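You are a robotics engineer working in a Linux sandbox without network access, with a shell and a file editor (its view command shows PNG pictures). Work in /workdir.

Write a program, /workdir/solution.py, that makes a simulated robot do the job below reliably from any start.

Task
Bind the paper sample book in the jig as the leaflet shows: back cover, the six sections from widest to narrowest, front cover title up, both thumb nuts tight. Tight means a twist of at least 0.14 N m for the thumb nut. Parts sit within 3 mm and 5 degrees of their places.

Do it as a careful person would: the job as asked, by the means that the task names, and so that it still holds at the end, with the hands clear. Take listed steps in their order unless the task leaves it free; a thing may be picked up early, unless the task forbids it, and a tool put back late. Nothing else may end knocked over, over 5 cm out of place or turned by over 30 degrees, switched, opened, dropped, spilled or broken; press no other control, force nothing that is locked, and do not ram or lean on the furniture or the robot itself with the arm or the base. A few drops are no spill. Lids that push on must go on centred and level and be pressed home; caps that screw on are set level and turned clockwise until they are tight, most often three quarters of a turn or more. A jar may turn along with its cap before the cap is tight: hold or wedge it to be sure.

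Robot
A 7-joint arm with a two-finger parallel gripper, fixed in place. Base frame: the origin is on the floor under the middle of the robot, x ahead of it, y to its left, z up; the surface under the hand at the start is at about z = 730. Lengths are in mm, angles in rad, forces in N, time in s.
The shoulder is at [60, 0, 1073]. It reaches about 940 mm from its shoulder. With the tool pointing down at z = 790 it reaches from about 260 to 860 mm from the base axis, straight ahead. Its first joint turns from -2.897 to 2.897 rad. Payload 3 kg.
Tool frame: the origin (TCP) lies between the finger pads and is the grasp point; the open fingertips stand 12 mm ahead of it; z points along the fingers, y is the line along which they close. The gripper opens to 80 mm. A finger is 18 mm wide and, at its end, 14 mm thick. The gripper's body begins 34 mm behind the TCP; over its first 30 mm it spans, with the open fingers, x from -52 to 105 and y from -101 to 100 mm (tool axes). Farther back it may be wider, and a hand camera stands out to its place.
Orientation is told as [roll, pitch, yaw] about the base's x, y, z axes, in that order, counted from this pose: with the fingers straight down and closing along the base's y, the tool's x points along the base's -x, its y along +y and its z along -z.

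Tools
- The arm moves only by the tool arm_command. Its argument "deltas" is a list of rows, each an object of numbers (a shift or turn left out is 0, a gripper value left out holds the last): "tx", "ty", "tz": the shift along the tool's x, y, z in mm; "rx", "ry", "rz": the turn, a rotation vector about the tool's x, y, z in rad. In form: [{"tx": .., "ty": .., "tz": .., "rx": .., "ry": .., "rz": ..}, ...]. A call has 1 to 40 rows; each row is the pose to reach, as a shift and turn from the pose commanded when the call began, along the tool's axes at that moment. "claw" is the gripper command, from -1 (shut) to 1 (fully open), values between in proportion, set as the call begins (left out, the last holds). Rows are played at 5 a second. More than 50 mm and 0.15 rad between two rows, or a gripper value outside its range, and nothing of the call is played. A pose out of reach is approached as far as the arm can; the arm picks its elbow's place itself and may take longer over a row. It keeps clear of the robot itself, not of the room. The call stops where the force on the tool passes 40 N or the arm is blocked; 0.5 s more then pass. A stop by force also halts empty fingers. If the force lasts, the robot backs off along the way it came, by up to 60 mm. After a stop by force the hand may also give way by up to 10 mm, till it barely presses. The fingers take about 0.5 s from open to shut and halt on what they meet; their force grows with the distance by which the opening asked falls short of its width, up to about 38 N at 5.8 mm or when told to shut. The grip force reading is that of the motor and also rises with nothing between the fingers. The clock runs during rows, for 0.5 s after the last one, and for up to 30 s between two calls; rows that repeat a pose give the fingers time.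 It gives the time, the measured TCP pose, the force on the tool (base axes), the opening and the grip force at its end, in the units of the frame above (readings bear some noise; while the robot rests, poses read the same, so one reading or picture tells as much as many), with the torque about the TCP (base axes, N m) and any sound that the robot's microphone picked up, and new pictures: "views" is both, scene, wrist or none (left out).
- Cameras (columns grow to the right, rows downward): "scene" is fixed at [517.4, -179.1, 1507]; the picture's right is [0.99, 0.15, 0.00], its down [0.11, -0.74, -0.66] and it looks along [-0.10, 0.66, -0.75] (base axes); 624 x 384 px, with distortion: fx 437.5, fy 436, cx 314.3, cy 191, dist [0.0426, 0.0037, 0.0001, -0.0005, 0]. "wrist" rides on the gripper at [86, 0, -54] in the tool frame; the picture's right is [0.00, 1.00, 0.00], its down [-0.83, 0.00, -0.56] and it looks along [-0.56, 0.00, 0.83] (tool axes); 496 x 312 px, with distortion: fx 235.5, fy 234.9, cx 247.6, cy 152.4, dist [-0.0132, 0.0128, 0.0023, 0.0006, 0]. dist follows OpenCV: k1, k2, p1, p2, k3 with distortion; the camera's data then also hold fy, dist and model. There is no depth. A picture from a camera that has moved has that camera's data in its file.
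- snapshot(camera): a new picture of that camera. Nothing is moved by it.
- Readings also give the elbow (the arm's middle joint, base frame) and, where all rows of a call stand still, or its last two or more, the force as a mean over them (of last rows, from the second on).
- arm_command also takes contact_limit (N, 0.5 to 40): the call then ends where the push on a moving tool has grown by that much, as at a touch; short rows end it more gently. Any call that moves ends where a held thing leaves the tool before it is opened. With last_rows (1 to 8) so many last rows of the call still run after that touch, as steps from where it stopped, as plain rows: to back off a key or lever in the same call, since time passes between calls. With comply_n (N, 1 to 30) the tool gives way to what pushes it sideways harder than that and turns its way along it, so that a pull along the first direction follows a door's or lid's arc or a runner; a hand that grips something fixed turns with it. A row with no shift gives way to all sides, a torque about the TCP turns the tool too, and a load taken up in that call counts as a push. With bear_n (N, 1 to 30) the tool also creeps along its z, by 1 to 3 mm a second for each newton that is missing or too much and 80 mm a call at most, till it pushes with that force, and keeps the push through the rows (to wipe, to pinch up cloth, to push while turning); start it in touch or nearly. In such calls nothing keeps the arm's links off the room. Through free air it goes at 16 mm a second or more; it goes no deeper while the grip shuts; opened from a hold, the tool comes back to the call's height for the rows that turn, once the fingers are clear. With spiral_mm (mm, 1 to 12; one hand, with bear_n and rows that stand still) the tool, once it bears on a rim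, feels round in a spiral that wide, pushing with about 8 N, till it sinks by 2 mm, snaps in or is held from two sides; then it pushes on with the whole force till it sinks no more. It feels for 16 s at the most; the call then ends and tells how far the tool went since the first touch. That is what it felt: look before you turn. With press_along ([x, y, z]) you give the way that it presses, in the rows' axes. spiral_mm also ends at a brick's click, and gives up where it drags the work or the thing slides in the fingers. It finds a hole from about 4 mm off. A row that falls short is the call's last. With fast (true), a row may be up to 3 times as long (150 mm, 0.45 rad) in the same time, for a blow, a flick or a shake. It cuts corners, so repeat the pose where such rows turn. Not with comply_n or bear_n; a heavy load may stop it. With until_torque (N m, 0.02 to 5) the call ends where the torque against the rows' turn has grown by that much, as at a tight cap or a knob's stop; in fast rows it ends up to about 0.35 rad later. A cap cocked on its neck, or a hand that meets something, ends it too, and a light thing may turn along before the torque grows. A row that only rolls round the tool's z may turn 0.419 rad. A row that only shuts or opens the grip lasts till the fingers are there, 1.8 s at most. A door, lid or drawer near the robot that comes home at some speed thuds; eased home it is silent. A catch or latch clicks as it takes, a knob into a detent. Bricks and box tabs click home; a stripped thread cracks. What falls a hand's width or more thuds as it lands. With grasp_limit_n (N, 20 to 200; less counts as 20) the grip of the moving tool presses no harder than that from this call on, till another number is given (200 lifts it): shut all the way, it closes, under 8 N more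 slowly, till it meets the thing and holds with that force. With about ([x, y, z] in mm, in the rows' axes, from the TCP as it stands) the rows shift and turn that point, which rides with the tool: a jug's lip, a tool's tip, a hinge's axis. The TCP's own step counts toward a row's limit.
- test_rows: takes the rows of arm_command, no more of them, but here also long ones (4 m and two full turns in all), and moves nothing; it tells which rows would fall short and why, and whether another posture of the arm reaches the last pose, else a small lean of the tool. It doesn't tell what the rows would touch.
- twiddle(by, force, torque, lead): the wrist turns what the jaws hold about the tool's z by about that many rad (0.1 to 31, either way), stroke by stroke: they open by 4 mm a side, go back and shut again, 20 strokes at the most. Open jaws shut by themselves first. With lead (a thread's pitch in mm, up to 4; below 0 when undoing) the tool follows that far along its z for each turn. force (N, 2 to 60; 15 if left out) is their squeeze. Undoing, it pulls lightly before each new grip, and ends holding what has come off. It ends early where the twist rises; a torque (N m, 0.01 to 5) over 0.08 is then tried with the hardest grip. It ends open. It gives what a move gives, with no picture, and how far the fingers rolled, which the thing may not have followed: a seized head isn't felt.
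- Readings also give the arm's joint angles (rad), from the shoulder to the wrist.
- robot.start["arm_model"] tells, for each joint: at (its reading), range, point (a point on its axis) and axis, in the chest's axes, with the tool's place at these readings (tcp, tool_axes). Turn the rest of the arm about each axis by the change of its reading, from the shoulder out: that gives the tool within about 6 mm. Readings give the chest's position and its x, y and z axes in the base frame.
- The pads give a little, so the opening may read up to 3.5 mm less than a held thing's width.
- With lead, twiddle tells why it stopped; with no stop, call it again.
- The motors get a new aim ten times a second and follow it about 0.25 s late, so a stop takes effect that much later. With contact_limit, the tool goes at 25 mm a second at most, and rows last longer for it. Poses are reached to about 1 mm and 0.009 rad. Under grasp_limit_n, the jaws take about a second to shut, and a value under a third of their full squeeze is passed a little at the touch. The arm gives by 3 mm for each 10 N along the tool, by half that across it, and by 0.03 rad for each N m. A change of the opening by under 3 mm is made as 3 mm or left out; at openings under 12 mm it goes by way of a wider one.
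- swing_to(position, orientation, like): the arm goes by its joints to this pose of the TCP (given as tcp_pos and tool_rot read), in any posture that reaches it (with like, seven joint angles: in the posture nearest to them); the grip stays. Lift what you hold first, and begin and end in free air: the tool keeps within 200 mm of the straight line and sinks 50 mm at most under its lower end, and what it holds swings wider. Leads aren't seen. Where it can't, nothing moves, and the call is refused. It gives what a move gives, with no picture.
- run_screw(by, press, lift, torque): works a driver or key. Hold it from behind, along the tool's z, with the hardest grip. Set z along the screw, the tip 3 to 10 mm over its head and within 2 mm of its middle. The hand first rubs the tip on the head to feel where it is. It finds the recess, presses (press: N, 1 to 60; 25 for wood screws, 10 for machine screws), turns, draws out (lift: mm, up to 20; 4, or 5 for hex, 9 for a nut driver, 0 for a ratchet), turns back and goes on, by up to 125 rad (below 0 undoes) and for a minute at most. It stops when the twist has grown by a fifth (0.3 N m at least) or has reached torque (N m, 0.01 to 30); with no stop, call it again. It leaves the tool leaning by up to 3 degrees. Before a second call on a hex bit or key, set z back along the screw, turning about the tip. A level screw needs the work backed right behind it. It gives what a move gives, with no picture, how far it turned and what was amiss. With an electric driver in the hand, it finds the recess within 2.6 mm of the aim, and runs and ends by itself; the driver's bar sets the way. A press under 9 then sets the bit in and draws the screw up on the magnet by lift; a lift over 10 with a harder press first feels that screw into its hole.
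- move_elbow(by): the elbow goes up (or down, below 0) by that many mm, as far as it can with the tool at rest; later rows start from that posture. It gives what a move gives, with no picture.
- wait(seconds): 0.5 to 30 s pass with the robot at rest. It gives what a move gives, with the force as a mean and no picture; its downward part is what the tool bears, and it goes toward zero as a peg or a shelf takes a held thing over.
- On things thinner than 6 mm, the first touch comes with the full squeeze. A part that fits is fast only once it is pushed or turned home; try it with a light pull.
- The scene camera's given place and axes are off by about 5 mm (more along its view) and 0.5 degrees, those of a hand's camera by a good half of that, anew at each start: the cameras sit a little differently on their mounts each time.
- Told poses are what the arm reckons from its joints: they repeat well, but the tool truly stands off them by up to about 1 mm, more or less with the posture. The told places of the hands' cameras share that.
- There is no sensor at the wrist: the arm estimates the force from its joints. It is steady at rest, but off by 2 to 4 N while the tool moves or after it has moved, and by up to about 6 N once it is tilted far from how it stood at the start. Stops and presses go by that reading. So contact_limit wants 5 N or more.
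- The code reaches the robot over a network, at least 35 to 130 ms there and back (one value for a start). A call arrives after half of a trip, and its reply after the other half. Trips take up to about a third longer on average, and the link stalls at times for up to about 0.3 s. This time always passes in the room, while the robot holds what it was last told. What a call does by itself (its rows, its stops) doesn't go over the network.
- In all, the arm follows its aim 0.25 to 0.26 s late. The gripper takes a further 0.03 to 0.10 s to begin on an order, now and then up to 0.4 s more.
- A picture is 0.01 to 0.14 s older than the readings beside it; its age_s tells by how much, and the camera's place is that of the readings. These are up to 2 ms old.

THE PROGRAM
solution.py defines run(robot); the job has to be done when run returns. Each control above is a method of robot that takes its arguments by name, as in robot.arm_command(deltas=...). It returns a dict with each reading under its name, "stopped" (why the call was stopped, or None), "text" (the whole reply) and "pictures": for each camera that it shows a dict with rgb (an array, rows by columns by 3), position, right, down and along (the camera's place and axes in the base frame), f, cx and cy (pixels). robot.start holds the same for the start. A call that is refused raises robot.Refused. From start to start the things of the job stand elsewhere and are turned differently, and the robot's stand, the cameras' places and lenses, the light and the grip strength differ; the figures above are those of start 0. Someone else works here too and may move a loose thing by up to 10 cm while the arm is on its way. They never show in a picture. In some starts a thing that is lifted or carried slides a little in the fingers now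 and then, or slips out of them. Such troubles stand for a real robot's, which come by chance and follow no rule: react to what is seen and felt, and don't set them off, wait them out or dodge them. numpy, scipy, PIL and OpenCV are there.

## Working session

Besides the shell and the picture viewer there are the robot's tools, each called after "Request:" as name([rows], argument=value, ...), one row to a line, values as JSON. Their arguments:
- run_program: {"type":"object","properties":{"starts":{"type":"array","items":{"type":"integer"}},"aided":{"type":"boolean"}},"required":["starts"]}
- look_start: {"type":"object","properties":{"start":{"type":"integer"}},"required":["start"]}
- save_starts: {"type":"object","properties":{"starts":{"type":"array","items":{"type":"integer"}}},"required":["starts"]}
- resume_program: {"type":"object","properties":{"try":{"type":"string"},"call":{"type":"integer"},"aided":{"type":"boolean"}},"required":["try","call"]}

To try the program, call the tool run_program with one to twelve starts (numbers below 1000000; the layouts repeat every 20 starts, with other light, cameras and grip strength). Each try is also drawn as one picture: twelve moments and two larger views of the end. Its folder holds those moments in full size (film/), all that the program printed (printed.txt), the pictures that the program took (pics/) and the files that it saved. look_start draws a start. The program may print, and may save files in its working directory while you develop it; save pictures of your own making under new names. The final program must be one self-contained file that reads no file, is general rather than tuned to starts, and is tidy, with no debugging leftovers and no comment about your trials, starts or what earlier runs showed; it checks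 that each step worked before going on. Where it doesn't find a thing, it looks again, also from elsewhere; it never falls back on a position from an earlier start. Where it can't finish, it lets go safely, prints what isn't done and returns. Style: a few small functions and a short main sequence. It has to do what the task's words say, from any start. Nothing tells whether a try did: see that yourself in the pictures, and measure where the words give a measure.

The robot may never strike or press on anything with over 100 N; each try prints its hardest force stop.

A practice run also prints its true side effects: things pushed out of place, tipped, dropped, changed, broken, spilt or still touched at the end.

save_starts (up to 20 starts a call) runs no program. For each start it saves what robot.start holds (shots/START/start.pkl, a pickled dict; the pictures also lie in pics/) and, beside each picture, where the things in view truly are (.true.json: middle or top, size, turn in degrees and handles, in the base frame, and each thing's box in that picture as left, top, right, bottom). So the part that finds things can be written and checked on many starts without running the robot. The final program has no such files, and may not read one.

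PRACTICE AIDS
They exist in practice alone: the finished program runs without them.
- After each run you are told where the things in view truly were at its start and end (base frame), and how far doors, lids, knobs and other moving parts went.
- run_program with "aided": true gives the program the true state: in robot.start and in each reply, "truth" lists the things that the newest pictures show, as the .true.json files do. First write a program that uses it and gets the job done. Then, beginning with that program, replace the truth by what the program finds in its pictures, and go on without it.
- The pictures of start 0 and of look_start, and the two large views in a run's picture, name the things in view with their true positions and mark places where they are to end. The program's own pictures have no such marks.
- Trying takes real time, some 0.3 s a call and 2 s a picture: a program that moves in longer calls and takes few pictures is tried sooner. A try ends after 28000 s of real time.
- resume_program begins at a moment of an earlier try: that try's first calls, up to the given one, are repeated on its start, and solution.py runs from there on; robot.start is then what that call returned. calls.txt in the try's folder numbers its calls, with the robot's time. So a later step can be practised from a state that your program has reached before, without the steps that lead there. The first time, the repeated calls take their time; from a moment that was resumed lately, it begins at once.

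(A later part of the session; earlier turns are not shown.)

View /workdir/v/s0.png

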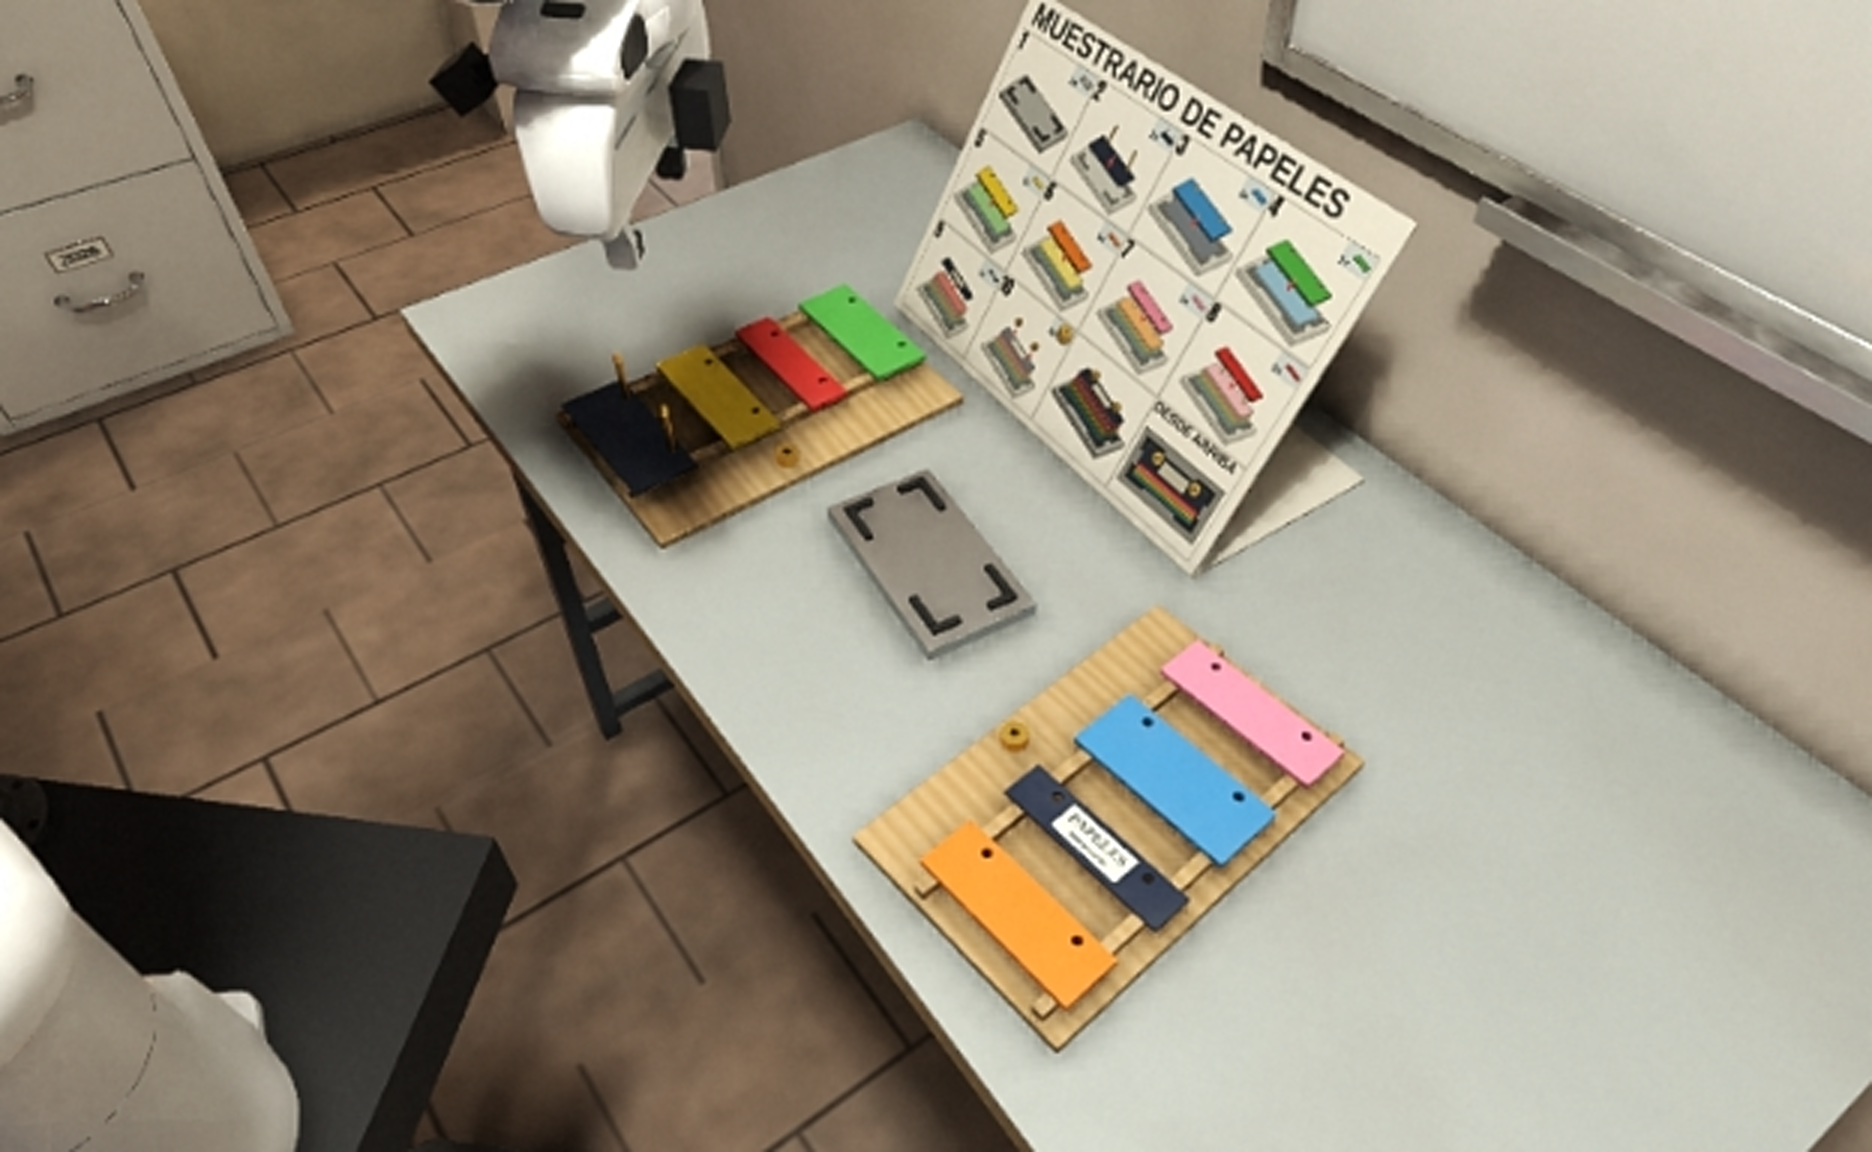

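View /workdir/v/w0.png

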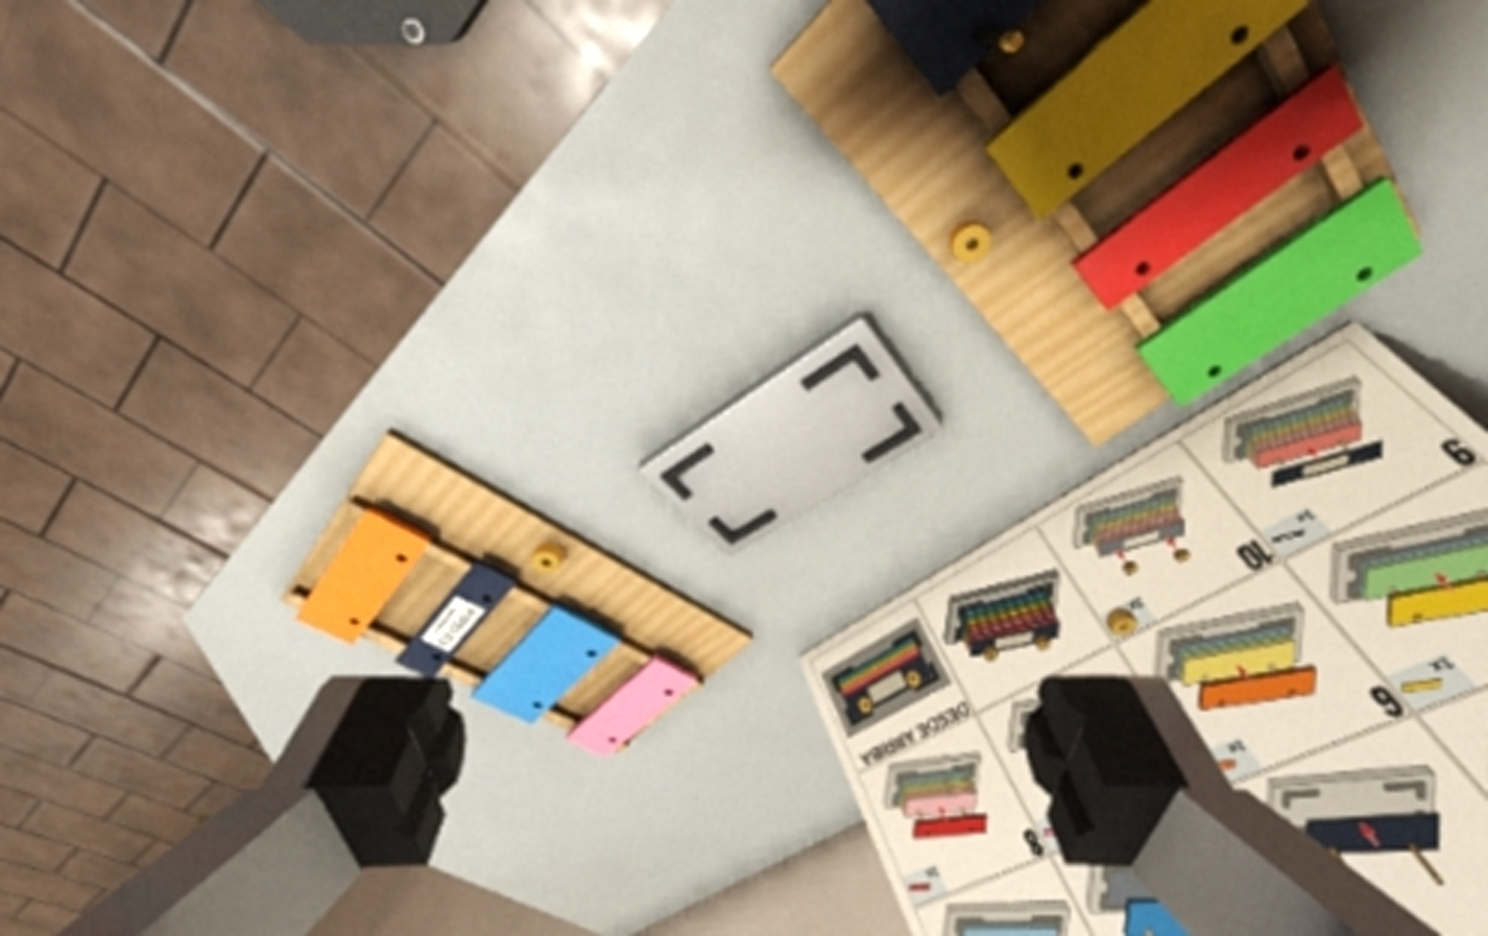

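```bash
cd /workdir; python3 -c "
import pickle,cv2,numpy as np, json
ims=[];ws=[]
for s in range(20):
    d=pickle.load(open(f'shots/{s}/start.pkl','rb'))
    im=d['pictures']['scene']['rgb'][:,:,::-1].copy()
    cv2.putText(im,str(s),(5,25),0,1,(0,0,255),2)
    ims.append(im)
    im=d['pictures']['wrist']['rgb'][:,:,::-1].copy()
    cv2.putText(im,str(s),(5,25),0,1,(0,0,255),2)
    ws.append(im)
for k in range(2):
    a=ims[k*10:k*10+10]+[np.zeros_like(ims[0])]*2
    cv2.imwrite(f'v/all{k}.png',np.vstack([np.hstack(a[i*3:i*3+3]) for i in range(4)]))
cv2.imwrite(f'v/allw.png',np.vstack([np.hstack(ws[i*4:i*4+4]) for i in range(5)]))
"
```

```text
(no output)
```

View /workdir/v/all0.png

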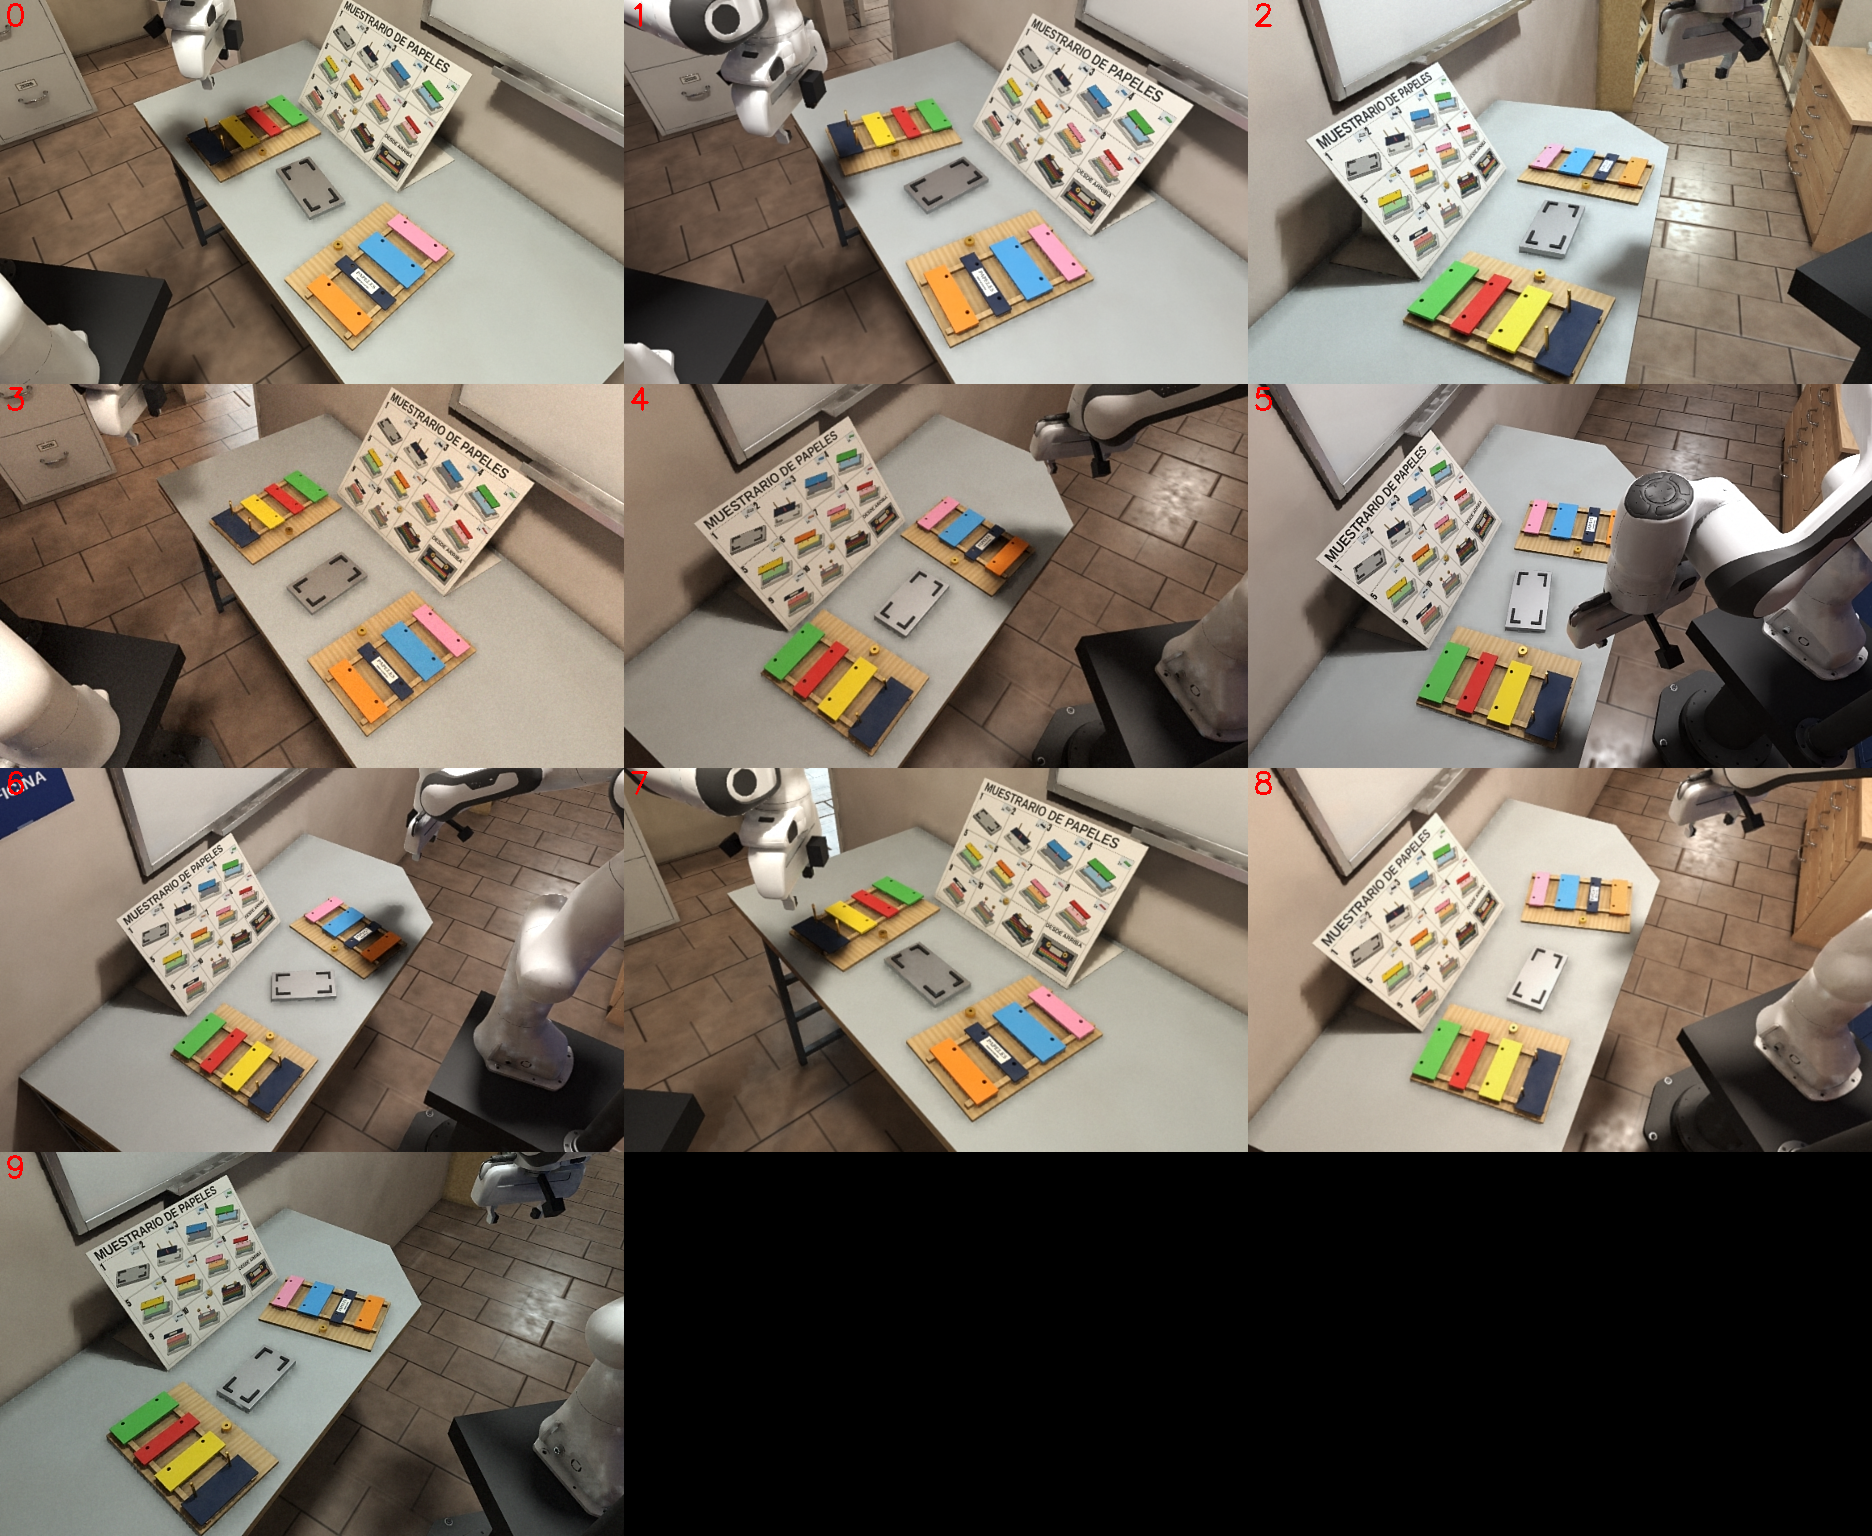

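View /workdir/v/all1.png

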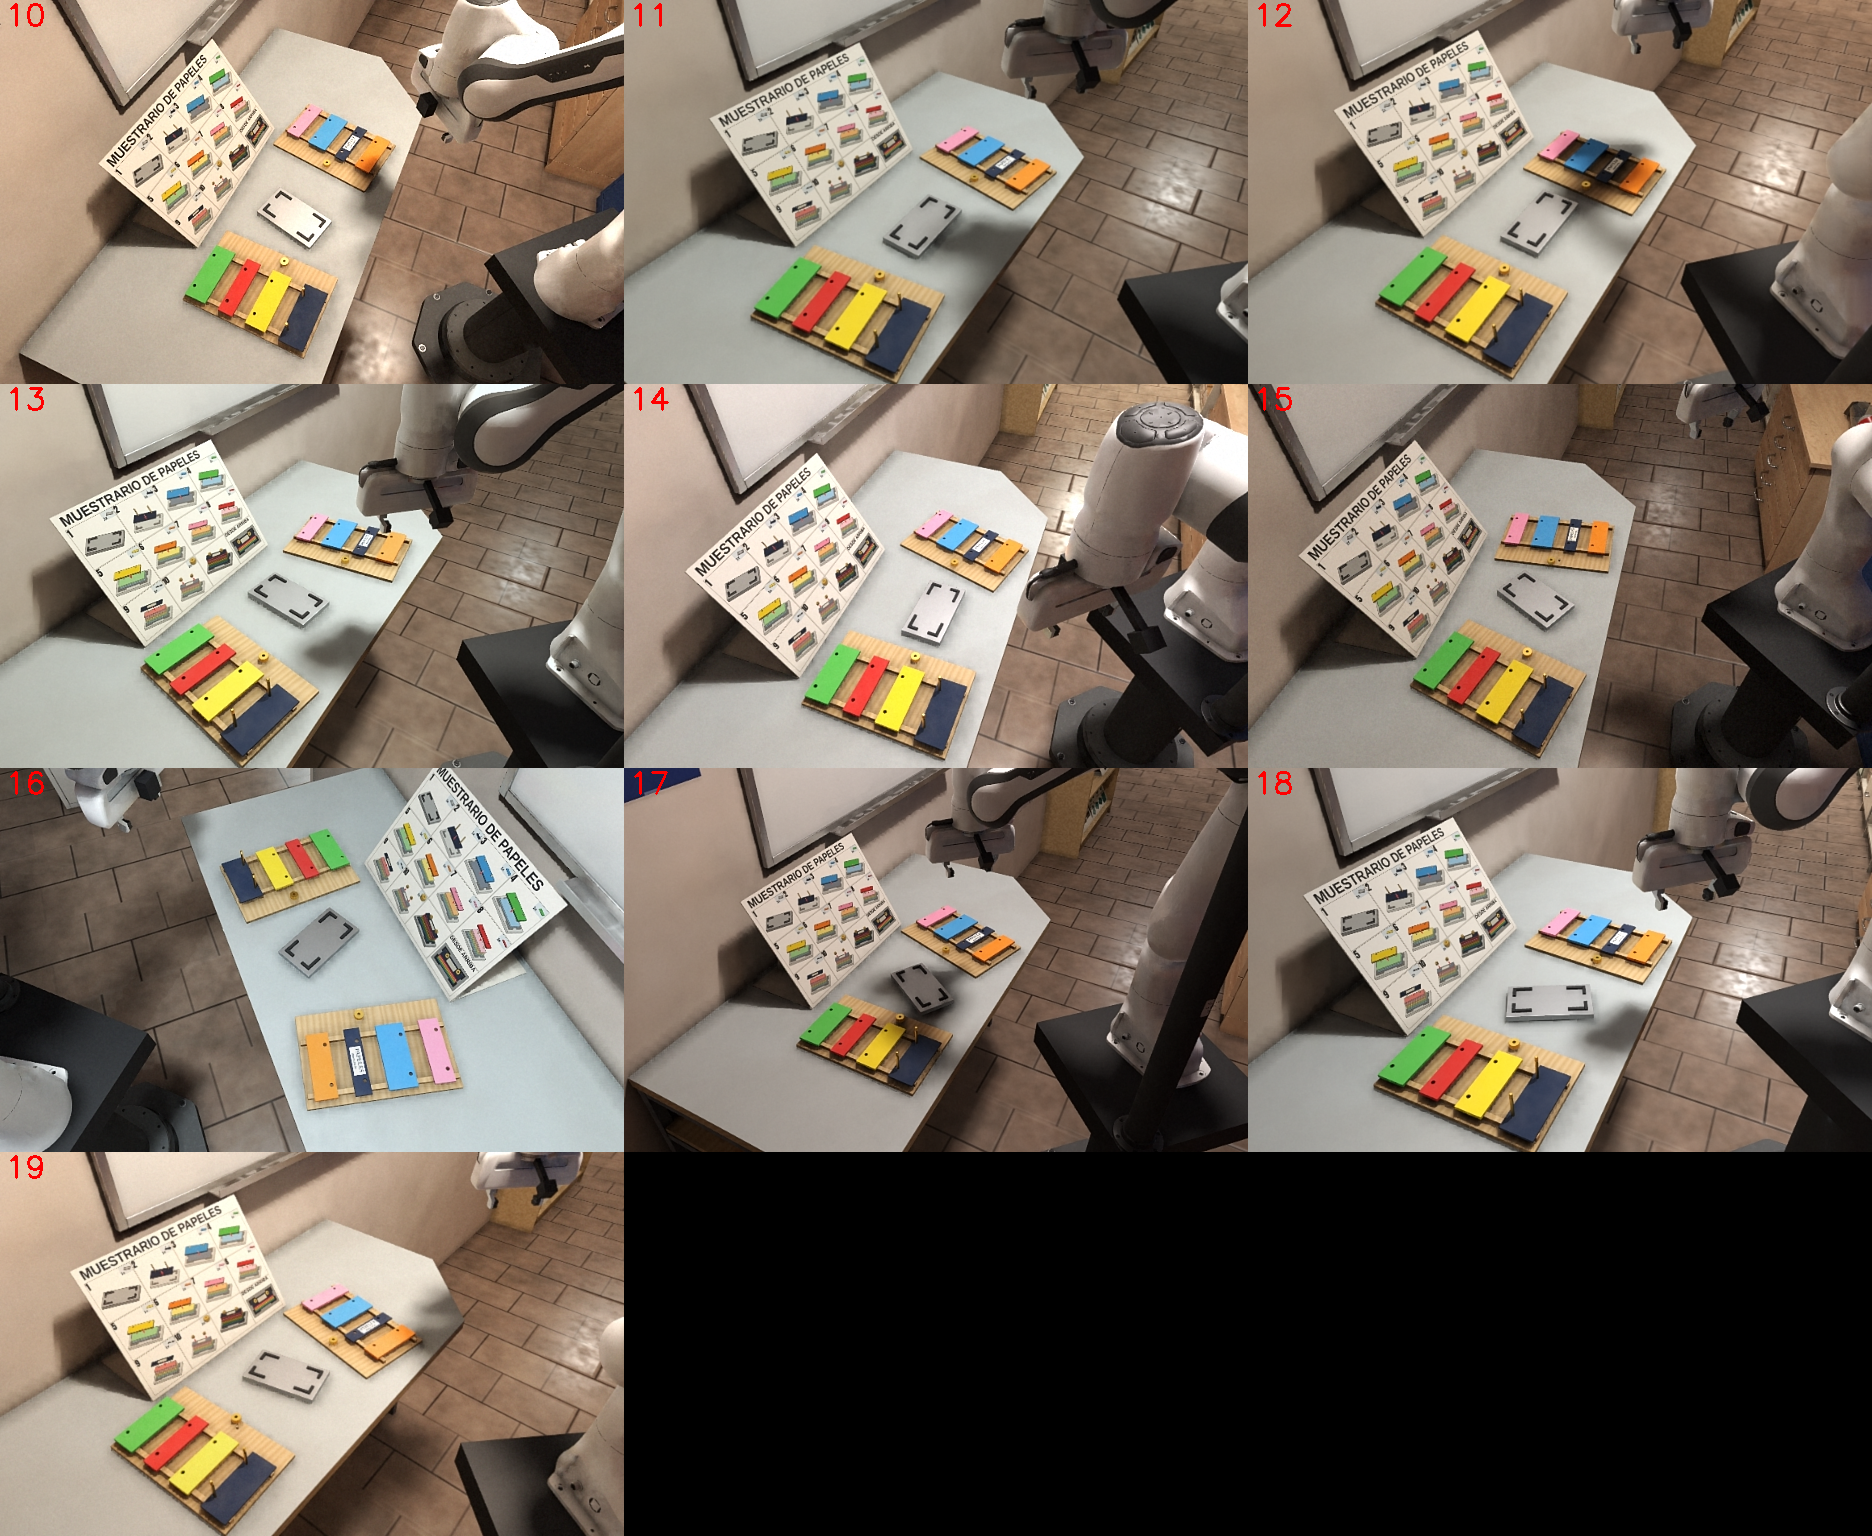

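Request:
look_start(start=3)

```text
time: 0.0
tcp_pos: [71.2, 491.3, 1074.1]
tool_rot: [0.0, 0.0, 0.0]
force: [0.0, 0.0, 0.0]
wrist_torque: [0.0, 0.0, 0.0]
gripper_width: 79.9
grip_force: 0.1
joint angles: [1.129, -0.183, 0.403, 2.253, 0.082, 1.058, 1.485]
elbow: [37.8, 29.0, 1397.9]
chest position: [0.0, -0.0, 1073.0]
chest axes: [[1.0, -0.0002, 0.0], [0.0002, 1.0, 0.0], [0.0, 0.0, 1.0]]
pictures: runs/002_start3/pics/000_scene.png, runs/002_start3/pics/000_wrist.png
```

View /workdir/runs/002_start3/pics/000_scene.png

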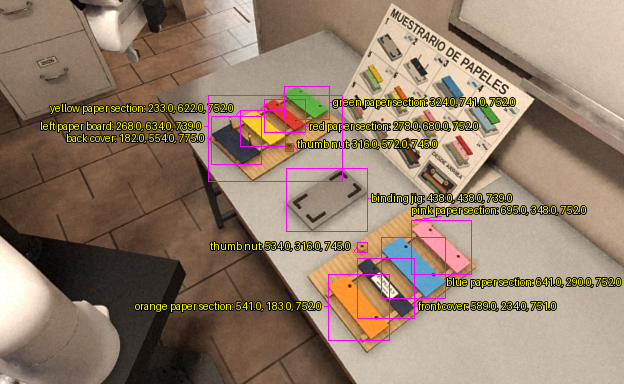

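View /workdir/v/allw.png

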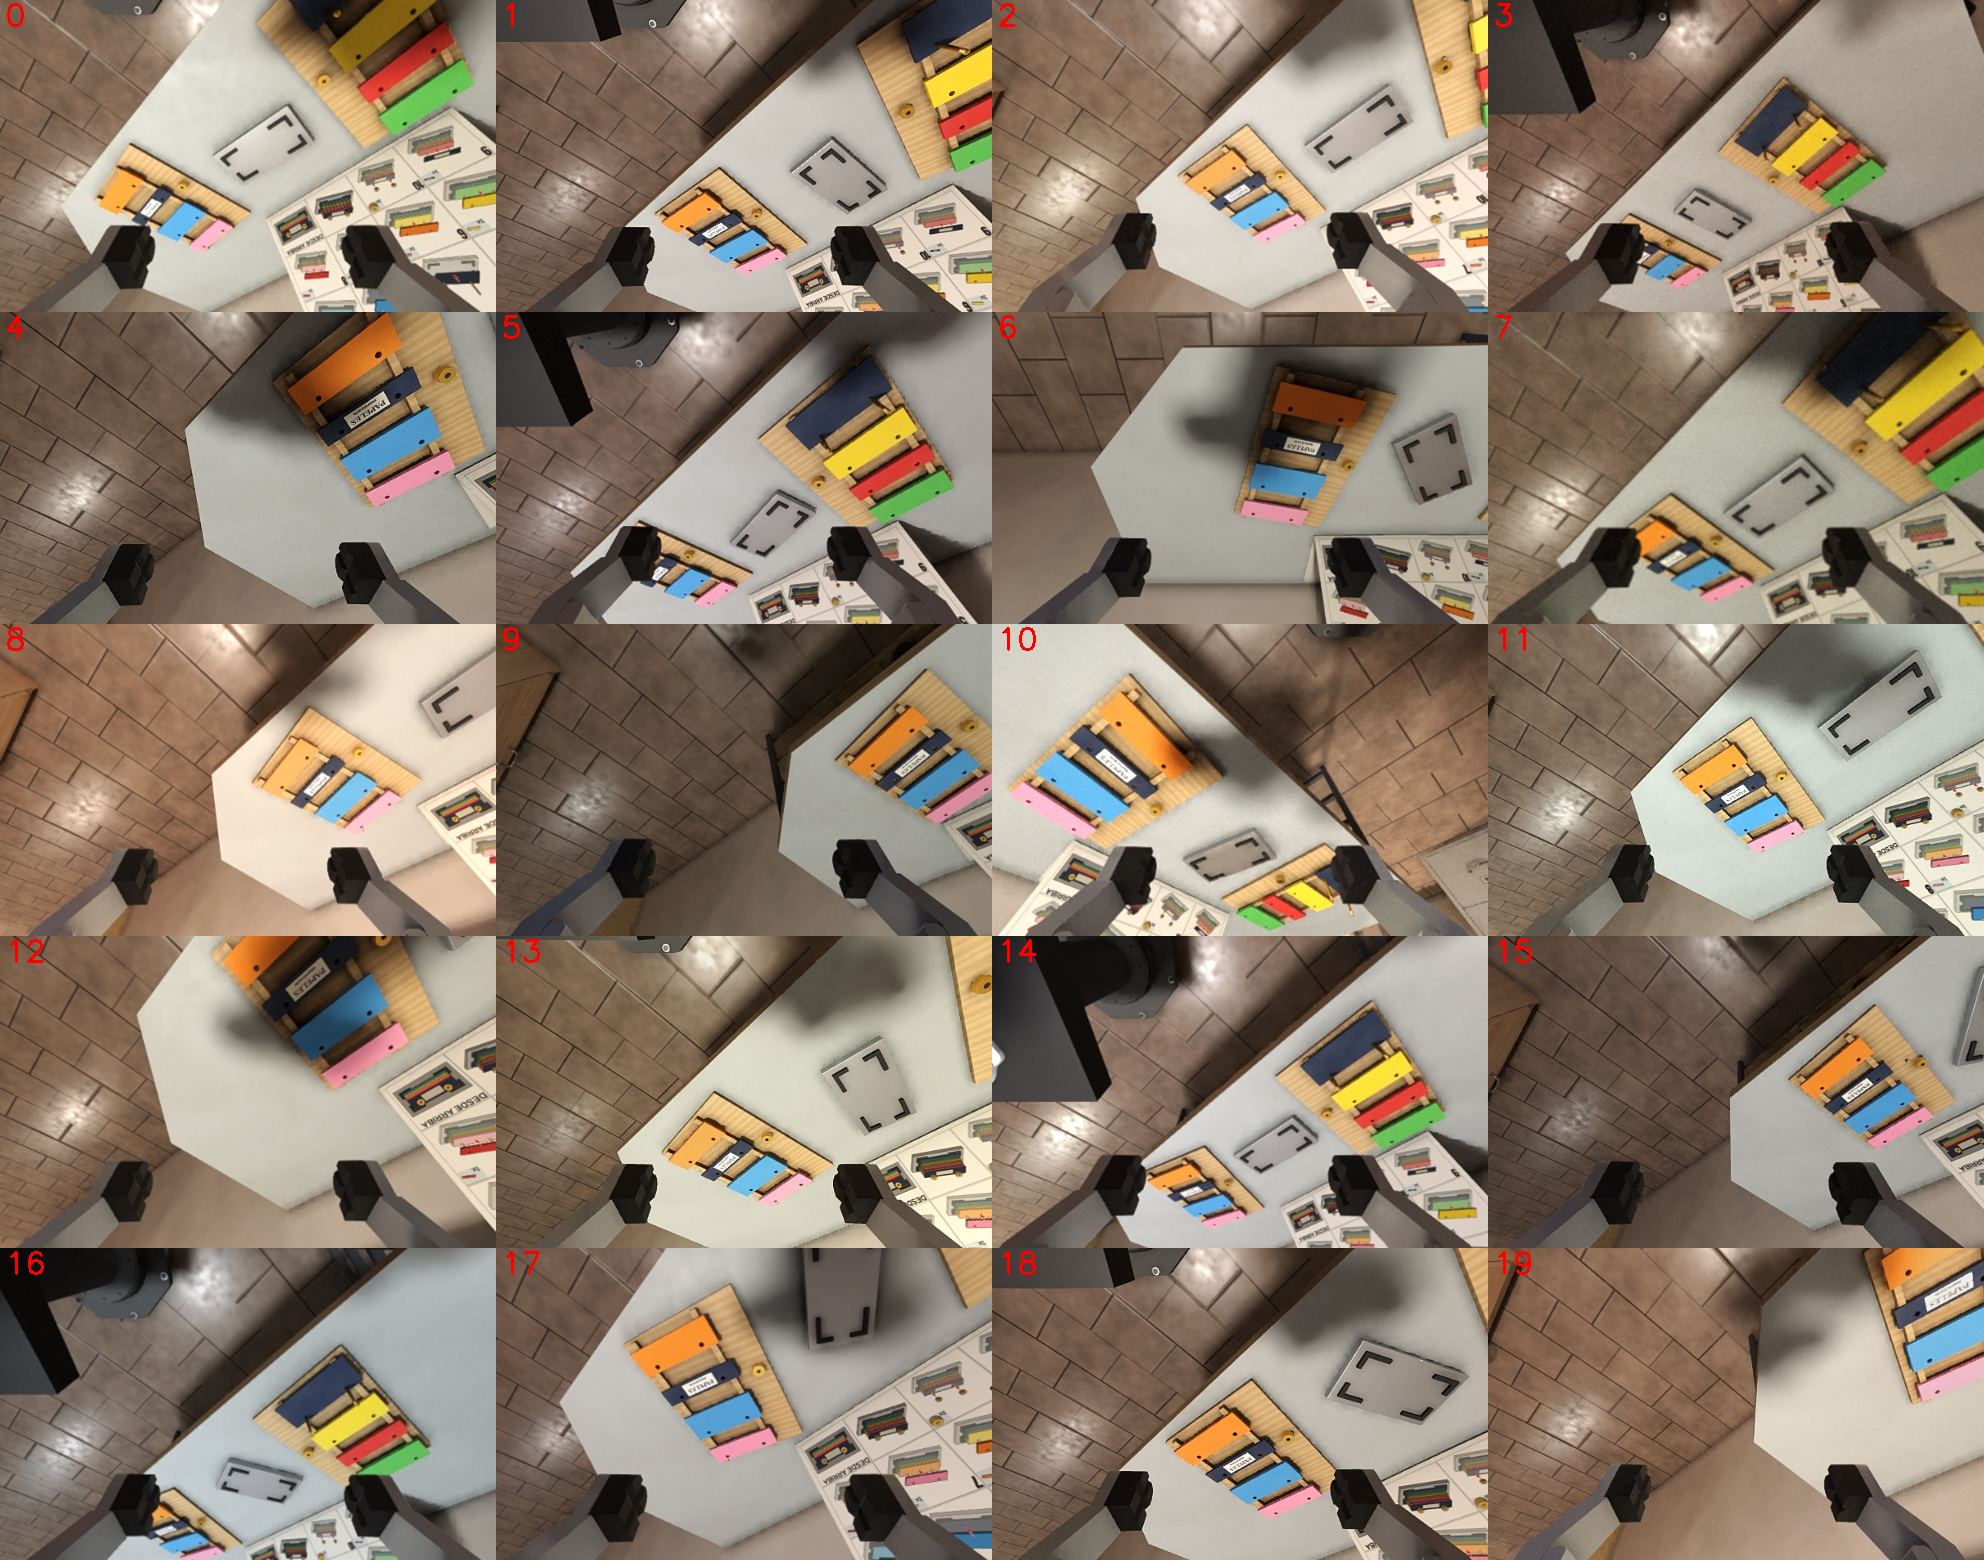

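```bash
cd /workdir; python3 -c "
import pickle,cv2,numpy as np, json
from scipy.spatial.transform import Rotation as Ro
np.set_printoptions(precision=4,suppress=True,linewidth=200)
for s in range(20):
    d=pickle.load(open(f'shots/{s}/start.pkl','rb'))
    R=Ro.from_euler('xyz',d['tool_rot']).as_matrix()@np.diag([-1,1,-1])
    w=d['pictures']['wrist']
    print(s,R.T@(w['position']-d['tcp_pos']),R.T@w['right'],R.T@w['along'],w['f'],w['fy'],w['cx'],w['cy'],w['dist'], np.array(d['arm_model']['tcp'])+d['chest position']-d['tcp_pos'])
"; ls runs runs/*
```

```text
0 [ 87.3   1.2 -54.4] [-0.0007  1.      0.0017] [-0.5617 -0.0017  0.8274] 235.5 234.9 247.6 152.4 [-0.0132  0.0128  0.0023  0.0006  0.    ] [-0.2  0.   0. ]
1 [ 87.2998   0.2873 -54.1   ] [0.0014 1.     0.0008] [-0.562   0.0001  0.8271] 235.5 234.9 247.6 152.4 [-0.0132  0.0128  0.0023  0.0006  0.    ] [-0.1  0.   0. ]
2 [ 84.7   0.4 -53.8] [ 0.      1.     -0.0004] [-0.5637  0.0003  0.826 ] 235.5 234.9 247.6 152.4 [-0.0132  0.0128  0.0023  0.0006  0.    ] [-0.2 -0.2  0.1]
3 [ 86.4  -1.4 -54. ] [-0.0003  1.     -0.0003] [-0.5614  0.0001  0.8276] 235.5 234.9 247.6 152.4 [-0.0132  0.0128  0.0023  0.0006  0.    ] [ 0.   0.  -0.1]
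4 [ 87.2  -0.5 -54. ] [-0.0003  1.      0.0027] [-0.5615 -0.0023  0.8275] 235.5 234.9 247.6 152.4 [-0.0132  0.0128  0.0023  0.0006  0.    ] [-0.1  0.2 -0.1]
5 [ 87.6     -0.4076 -53.7993] [-0.0005  1.     -0.0016] [-0.562   0.0011  0.8271] 235.5 234.9 247.6 152.4 [-0.0132  0.0128  0.0023  0.0006  0.    ] [-0.1 -0.3 -0.2]
6 [ 85.5   1.  -53.9] [-0.0002  1.      0.0002] [-0.5618 -0.0003  0.8273] 235.5 234.9 247.6 152.4 [-0.0132  0.0128  0.0023  0.0006  0.    ] [ 0.2 -0.3 -0.1]
7 [ 85.9  -1.6 -54.1] [-0.0007  1.      0.0002] [-0.5625 -0.0006  0.8268] 235.5 234.9 247.6 152.4 [-0.0132  0.0128  0.0023  0.0006  0.    ] [ 0. -0. -0.]
8 [ 87.1      1.2074 -53.6977] [0.0002 1.     0.0012] [-0.5624 -0.0009  0.8269] 235.5 234.9 247.6 152.4 [-0.0132  0.0128  0.0023  0.0006  0.    ] [-0.1  0.4 -0.4]
9 [ 86.7531  -1.0947 -54.0112] [-0.0006  1.      0.0004] [-0.5624 -0.0007  0.8268] 235.5 234.9 247.6 152.4 [-0.0132  0.0128  0.0023  0.0006  0.    ] [-0.1  0.2 -0.1]
10 [ 85.4016  -0.7292 -54.1   ] [0.0004 1.     0.0006] [-0.5621 -0.0002  0.8271] 235.5 234.9 247.6 152.4 [-0.0132  0.0128  0.0023  0.0006  0.    ] [-0.2 -0.2 -0.3]
11 [ 86.9918  -0.3    -54.1741] [ 0.0001  1.     -0.001 ] [-0.5615  0.0009  0.8275] 235.5 234.9 247.6 152.4 [-0.0132  0.0128  0.0023  0.0006  0.    ] [-0.3  0.1 -0.1]
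12 [ 85.4105   1.1375 -54.0271] [ 0.0008  1.     -0.0007] [-0.5629  0.001   0.8266] 235.5 234.9 247.6 152.4 [-0.0132  0.0128  0.0023  0.0006  0.    ] [ 0.3  0.  -0.1]
13 [ 87.4  -0.9 -53.9] [0.     1.     0.0003] [-0.5619 -0.0002  0.8272] 235.5 234.9 247.6 152.4 [-0.0132  0.0128  0.0023  0.0006  0.    ] [-0.   0.  -0.1]
14 [ 85.4      0.8074 -53.6985] [0.0018 1.     0.0005] [-0.563   0.0006  0.8265] 235.5 234.9 247.6 152.4 [-0.0132  0.0128  0.0023  0.0006  0.    ] [-0.2  0.1  0. ]
15 [ 87.6  -0.2 -53.9] [-0.0005  1.     -0.0001] [-0.5631 -0.0002  0.8264] 235.5 234.9 247.6 152.4 [-0.0132  0.0128  0.0023  0.0006  0.    ] [0.  0.3 0.1]
16 [ 87.2006  -0.5128 -54.3   ] [ 0.002   1.     -0.0001] [-0.5601  0.0011  0.8284] 235.5 234.9 247.6 152.4 [-0.0132  0.0128  0.0023  0.0006  0.    ] [0.  0.1 0.2]
17 [ 84.9   0.7 -54.1] [-0.0003  1.     -0.0018] [-0.5627  0.0013  0.8266] 235.5 234.9 247.6 152.4 [-0.0132  0.0128  0.0023  0.0006  0.    ] [-0.3  0.2  0. ]
18 [ 86.6055  -1.473  -54.0269] [ 0.0014  1.     -0.0013] [-0.5619  0.0019  0.8272] 235.5 234.9 247.6 152.4 [-0.0132  0.0128  0.0023  0.0006  0.    ] [0.1 0.1 0. ]
19 [ 86.3   1.5 -54.1] [-0.0007  1.     -0.0007] [-0.5614  0.0002  0.8276] 235.5 234.9 247.6 152.4 [-0.0132  0.0128  0.0023  0.0006  0.    ] [0.3 0.3 0.2]
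runs:
002_start3

runs/002_start3:
pics
```

```bash
cd /workdir; cat > dev/base.py <<'EOF'
import numpy as np, cv2, pickle, json
from scipy.spatial.transform import Rotation as Ro
R0=np.diag([-1.,1,-1])
def rot(yaw,roll=0,pitch=0): return Ro.from_euler('xyz',[roll,pitch,yaw]).as_matrix()@R0
class Arm:
    def __init__(s,robot):
        s.r=robot; s.last=robot.start; s.log=[]
    def take(s,r):
        s.last=r; return r
    @property
    def p(s): return np.array(s.last['tcp_pos'],float)
    @property
    def R(s): return Ro.from_euler('xyz',s.last['tool_rot']).as_matrix()@R0
    def go(s,p,R=None,step=40,astep=0.14,hold=0,**kw):
        R=s.R if R is None else R
        while True:
            d=s.R.T@(np.array(p,float)-s.p); w=Ro.from_matrix(s.R.T@R).as_rotvec()
            n=max(1,int(np.ceil(max(np.linalg.norm(d)/step,np.linalg.norm(w)/astep))))
            m=min(n,40-hold)
            rows=[dict(zip(('tx','ty','tz','rx','ry','rz'),map(float,np.r_[d,w]*(i+1)/n))) for i in range(m)]
            rows+=[rows[-1]]*hold
            r=s.take(s.r.arm_command(deltas=rows,**kw))
            if m==n or r['stopped']: return r
    def snap(s,name,cam='wrist'):
        r=s.r.snapshot(camera=cam)
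        s.log.append((name,r,s.last)); pickle.dump(s.log,open('log.pkl','wb'))
        return r
EOF
cat > solution.py <<'EOF'
import sys, os
sys.path.insert(0,'/workdir/dev')
from base import *
def run(robot):
    print(os.getcwd())
    a=Arm(robot)
    T={t['name']:t for t in robot.start['truth']} if isinstance(robot.start['truth'],list) else robot.start['truth']
    print(T)
    def over(name,dz,yaw,dx=0):
        c=np.array(T[name]['centre'],float)
        R=rot(yaw)
        a.go([a.p[0],a.p[1],max(a.p[2],860)])
        p=c+R[:,0]*dx
        a.go([p[0],p[1],max(860,750+dz)],R)
        r=a.go([p[0],p[1],750+dz],R,hold=1)
        print(name,p,750+dz,yaw,r['text'])
        r=a.snap(name)
        return r
    r=over('binding jig',150,np.radians(45),0)
    print({k:v for k,v in r.items() if k!='pictures'})
    a.go(a.p+[0,0,60],rot(np.radians(45))@Ro.from_rotvec([0,-0.3,0]).as_matrix()); a.snap('leaflet')
    over('binding jig',60,np.radians(128),0)
    over('binding jig',30,np.radians(38),0)
    over('back cover',100,np.radians(135),0)
    over('back cover',70,np.radians(135),0)
    over('back cover',40,np.radians(135),0)
    over('yellow paper section',60,np.radians(135),0)
    over('yellow paper section',20,np.radians(135),0)
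    over('thumb nut',20,np.radians(135),-30)
    over('front cover',50,np.radians(141),0)
    over('front cover',20,np.radians(141),0)
EOF
```

```text
(no output)
```

Request:
run_program(starts=[0], aided=true)

```text
start 0: the program ran to its end; ended at 45 s after 46 calls; force stops 0; side effects: none; picture: runs/003_start0/film.png
truly, at the start (base frame, mm): binding jig middle [402.0, 504.0, 739.0], turned 128.0 degrees; back cover middle [134.0, 593.0, 775.0], turned -45.0 degrees; blue paper section middle [597.0, 322.0, 752.0], turned -39.0 degrees; green paper section middle [300.0, 759.0, 752.0], turned -45.0 degrees; yellow paper section middle [194.0, 653.0, 752.0], turned -45.0 degrees; orange paper section middle [505.0, 209.0, 752.0], turned -39.0 degrees; pink paper section middle [648.0, 384.0, 752.0], turned -39.0 degrees; red paper section middle [246.0, 706.0, 752.0], turned -45.0 degrees; front cover middle [549.0, 263.0, 751.0], turned -39.0 degrees; thumb nut middle [270.0, 593.0, 745.0], turned -45.0 degrees; thumb nut middle [489.0, 341.0, 745.0], turned -39.0 degrees; left paper board middle [230.0, 661.0, 739.0], turned -45.0 degrees
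truly, at the end (base frame, mm): blue paper section middle [597.0, 322.0, 752.0], turned -39.0 degrees; green paper section middle [300.0, 759.0, 752.0], turned -45.0 degrees; orange paper section middle [505.0, 209.0, 752.0], turned -39.0 degrees; pink paper section middle [648.0, 384.0, 752.0], turned -39.0 degrees; front cover middle [549.0, 263.0, 751.0], turned -39.0 degrees; thumb nut middle [489.0, 341.0, 745.0], turned -39.0 degrees; right paper board middle [560.0, 309.0, 739.0], turned -39.0 degrees
-0.1, 0.0, 1072.8]
chest axes: [[1.0, 0.0, 0.0], [0.0, 1.0, 0.0], [0.0, 0.0, 1.0]]
yellow paper section [194. 653. 752.] 810 2.356194490192345 time: 29.4
tcp_pos: [193.5, 652.9, 809.9]
tool_rot: [-0.002, -0.007, 2.353]
force: [-0.2, 0.1, 0.0]
wrist_torque: [0.02, -0.07, 0.06]
gripper_width: 79.9
grip_force: 0.0
joint angles: [1.134, 0.731, 0.257, 1.731, -0.257, 0.707, -0.829]
elbow: [155.0, 254.0, 1255.0]
joints allow a turn about the tool's z of: [3.491, -3.142]
chest position: [-0.1, 0.0, 1072.8]
chest axes: [[1.0, 0.0, 0.0], [0.0, 1.0, 0.0], [0.0, 0.0, 1.0]]
yellow paper section [194. 653. 752.] 770 2.356194490192345 time: 32.7
tcp_pos: [193.7, 652.6, 770.6]
tool_rot: [0.002, -0.005, 2.353]
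force: [-0.8, -1.5, 0.5]
wrist_torque: [0.14, -0.15, -0.03]
gripper_width: 79.9
grip_force: 0.0
joint angles: [1.159, 0.808, 0.225, 1.707, -0.26, 0.653, -0.829]
elbow: [156.8, 267.9, 1233.0]
joints allow a turn about the tool's z of: [3.491, -3.142]
chest position: [-0.1, 0.0, 1072.8]
chest axes: [[1.0, 0.0, 0.0], [0.0, 1.0, 0.0], [0.0, 0.0, 1.0]]
thumb nut [467.78679656 362.21320344 745.        ] 770 2.356194490192345 time: 37.9
tcp_pos: [468.3, 362.0, 770.9]
tool_rot: [-0.003, 0.007, 2.363]
force: [-0.5, 0.5, 0.3]
wrist_torque: [-0.07, -0.1, -0.03]
gripper_width: 79.9
grip_force: 0.0
joint angles: [0.578, 0.55, 0.129, 2.203, -0.192, 0.396, -1.499]
elbow: [251.2, 137.1, 1299.9]
joints allow a turn about the tool's z of: [4.363, -2.793]
chest position: [-0.1, 0.0, 1072.8]
chest axes: [[1.0, 0.0, 0.0], [0.0, 1.0, 0.0], [0.0, 0.0, 1.0]]
front cover [549. 263. 751.] 800 2.4609142453120048 time: 41.9
tcp_pos: [549.0, 263.2, 800.3]
tool_rot: [0.0, 0.007, 2.464]
force: [-1.3, 0.1, -0.3]
wrist_torque: [-0.01, -0.12, -0.04]
gripper_width: 79.9
grip_force: 0.0
joint angles: [0.372, 0.492, 0.113, 2.189, -0.133, 0.466, -1.874]
elbow: [263.0, 89.1, 1312.9]
joints allow a turn about the tool's z of: [4.712, -2.269]
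chest position: [-0.1, 0.0, 1072.8]
chest axes: [[1.0, 0.0, 0.0], [0.0, 1.0, 0.0], [0.0, 0.0, 1.0]]
front cover [549. 263. 751.] 770 2.4609142453120048 time: 45.1
tcp_pos: [548.7, 263.2, 769.9]
tool_rot: [0.0, -0.007, 2.456]
force: [-1.1, -0.1, 1.0]
wrist_torque: [0.06, -0.17, -0.02]
gripper_width: 79.9
grip_force: 0.0
joint angles: [0.356, 0.567, 0.122, 2.166, -0.148, 0.419, -1.861]
elbow: [280.1, 93.1, 1294.8]
joints allow a turn about the tool's z of: [4.712, -2.269]
chest position: [-0.1, 0.0, 1072.8]
chest axes: [[1.0, 0.0, 0.0], [0.0, 1.0, 0.0], [0.0, 0.0, 1.0]]
```

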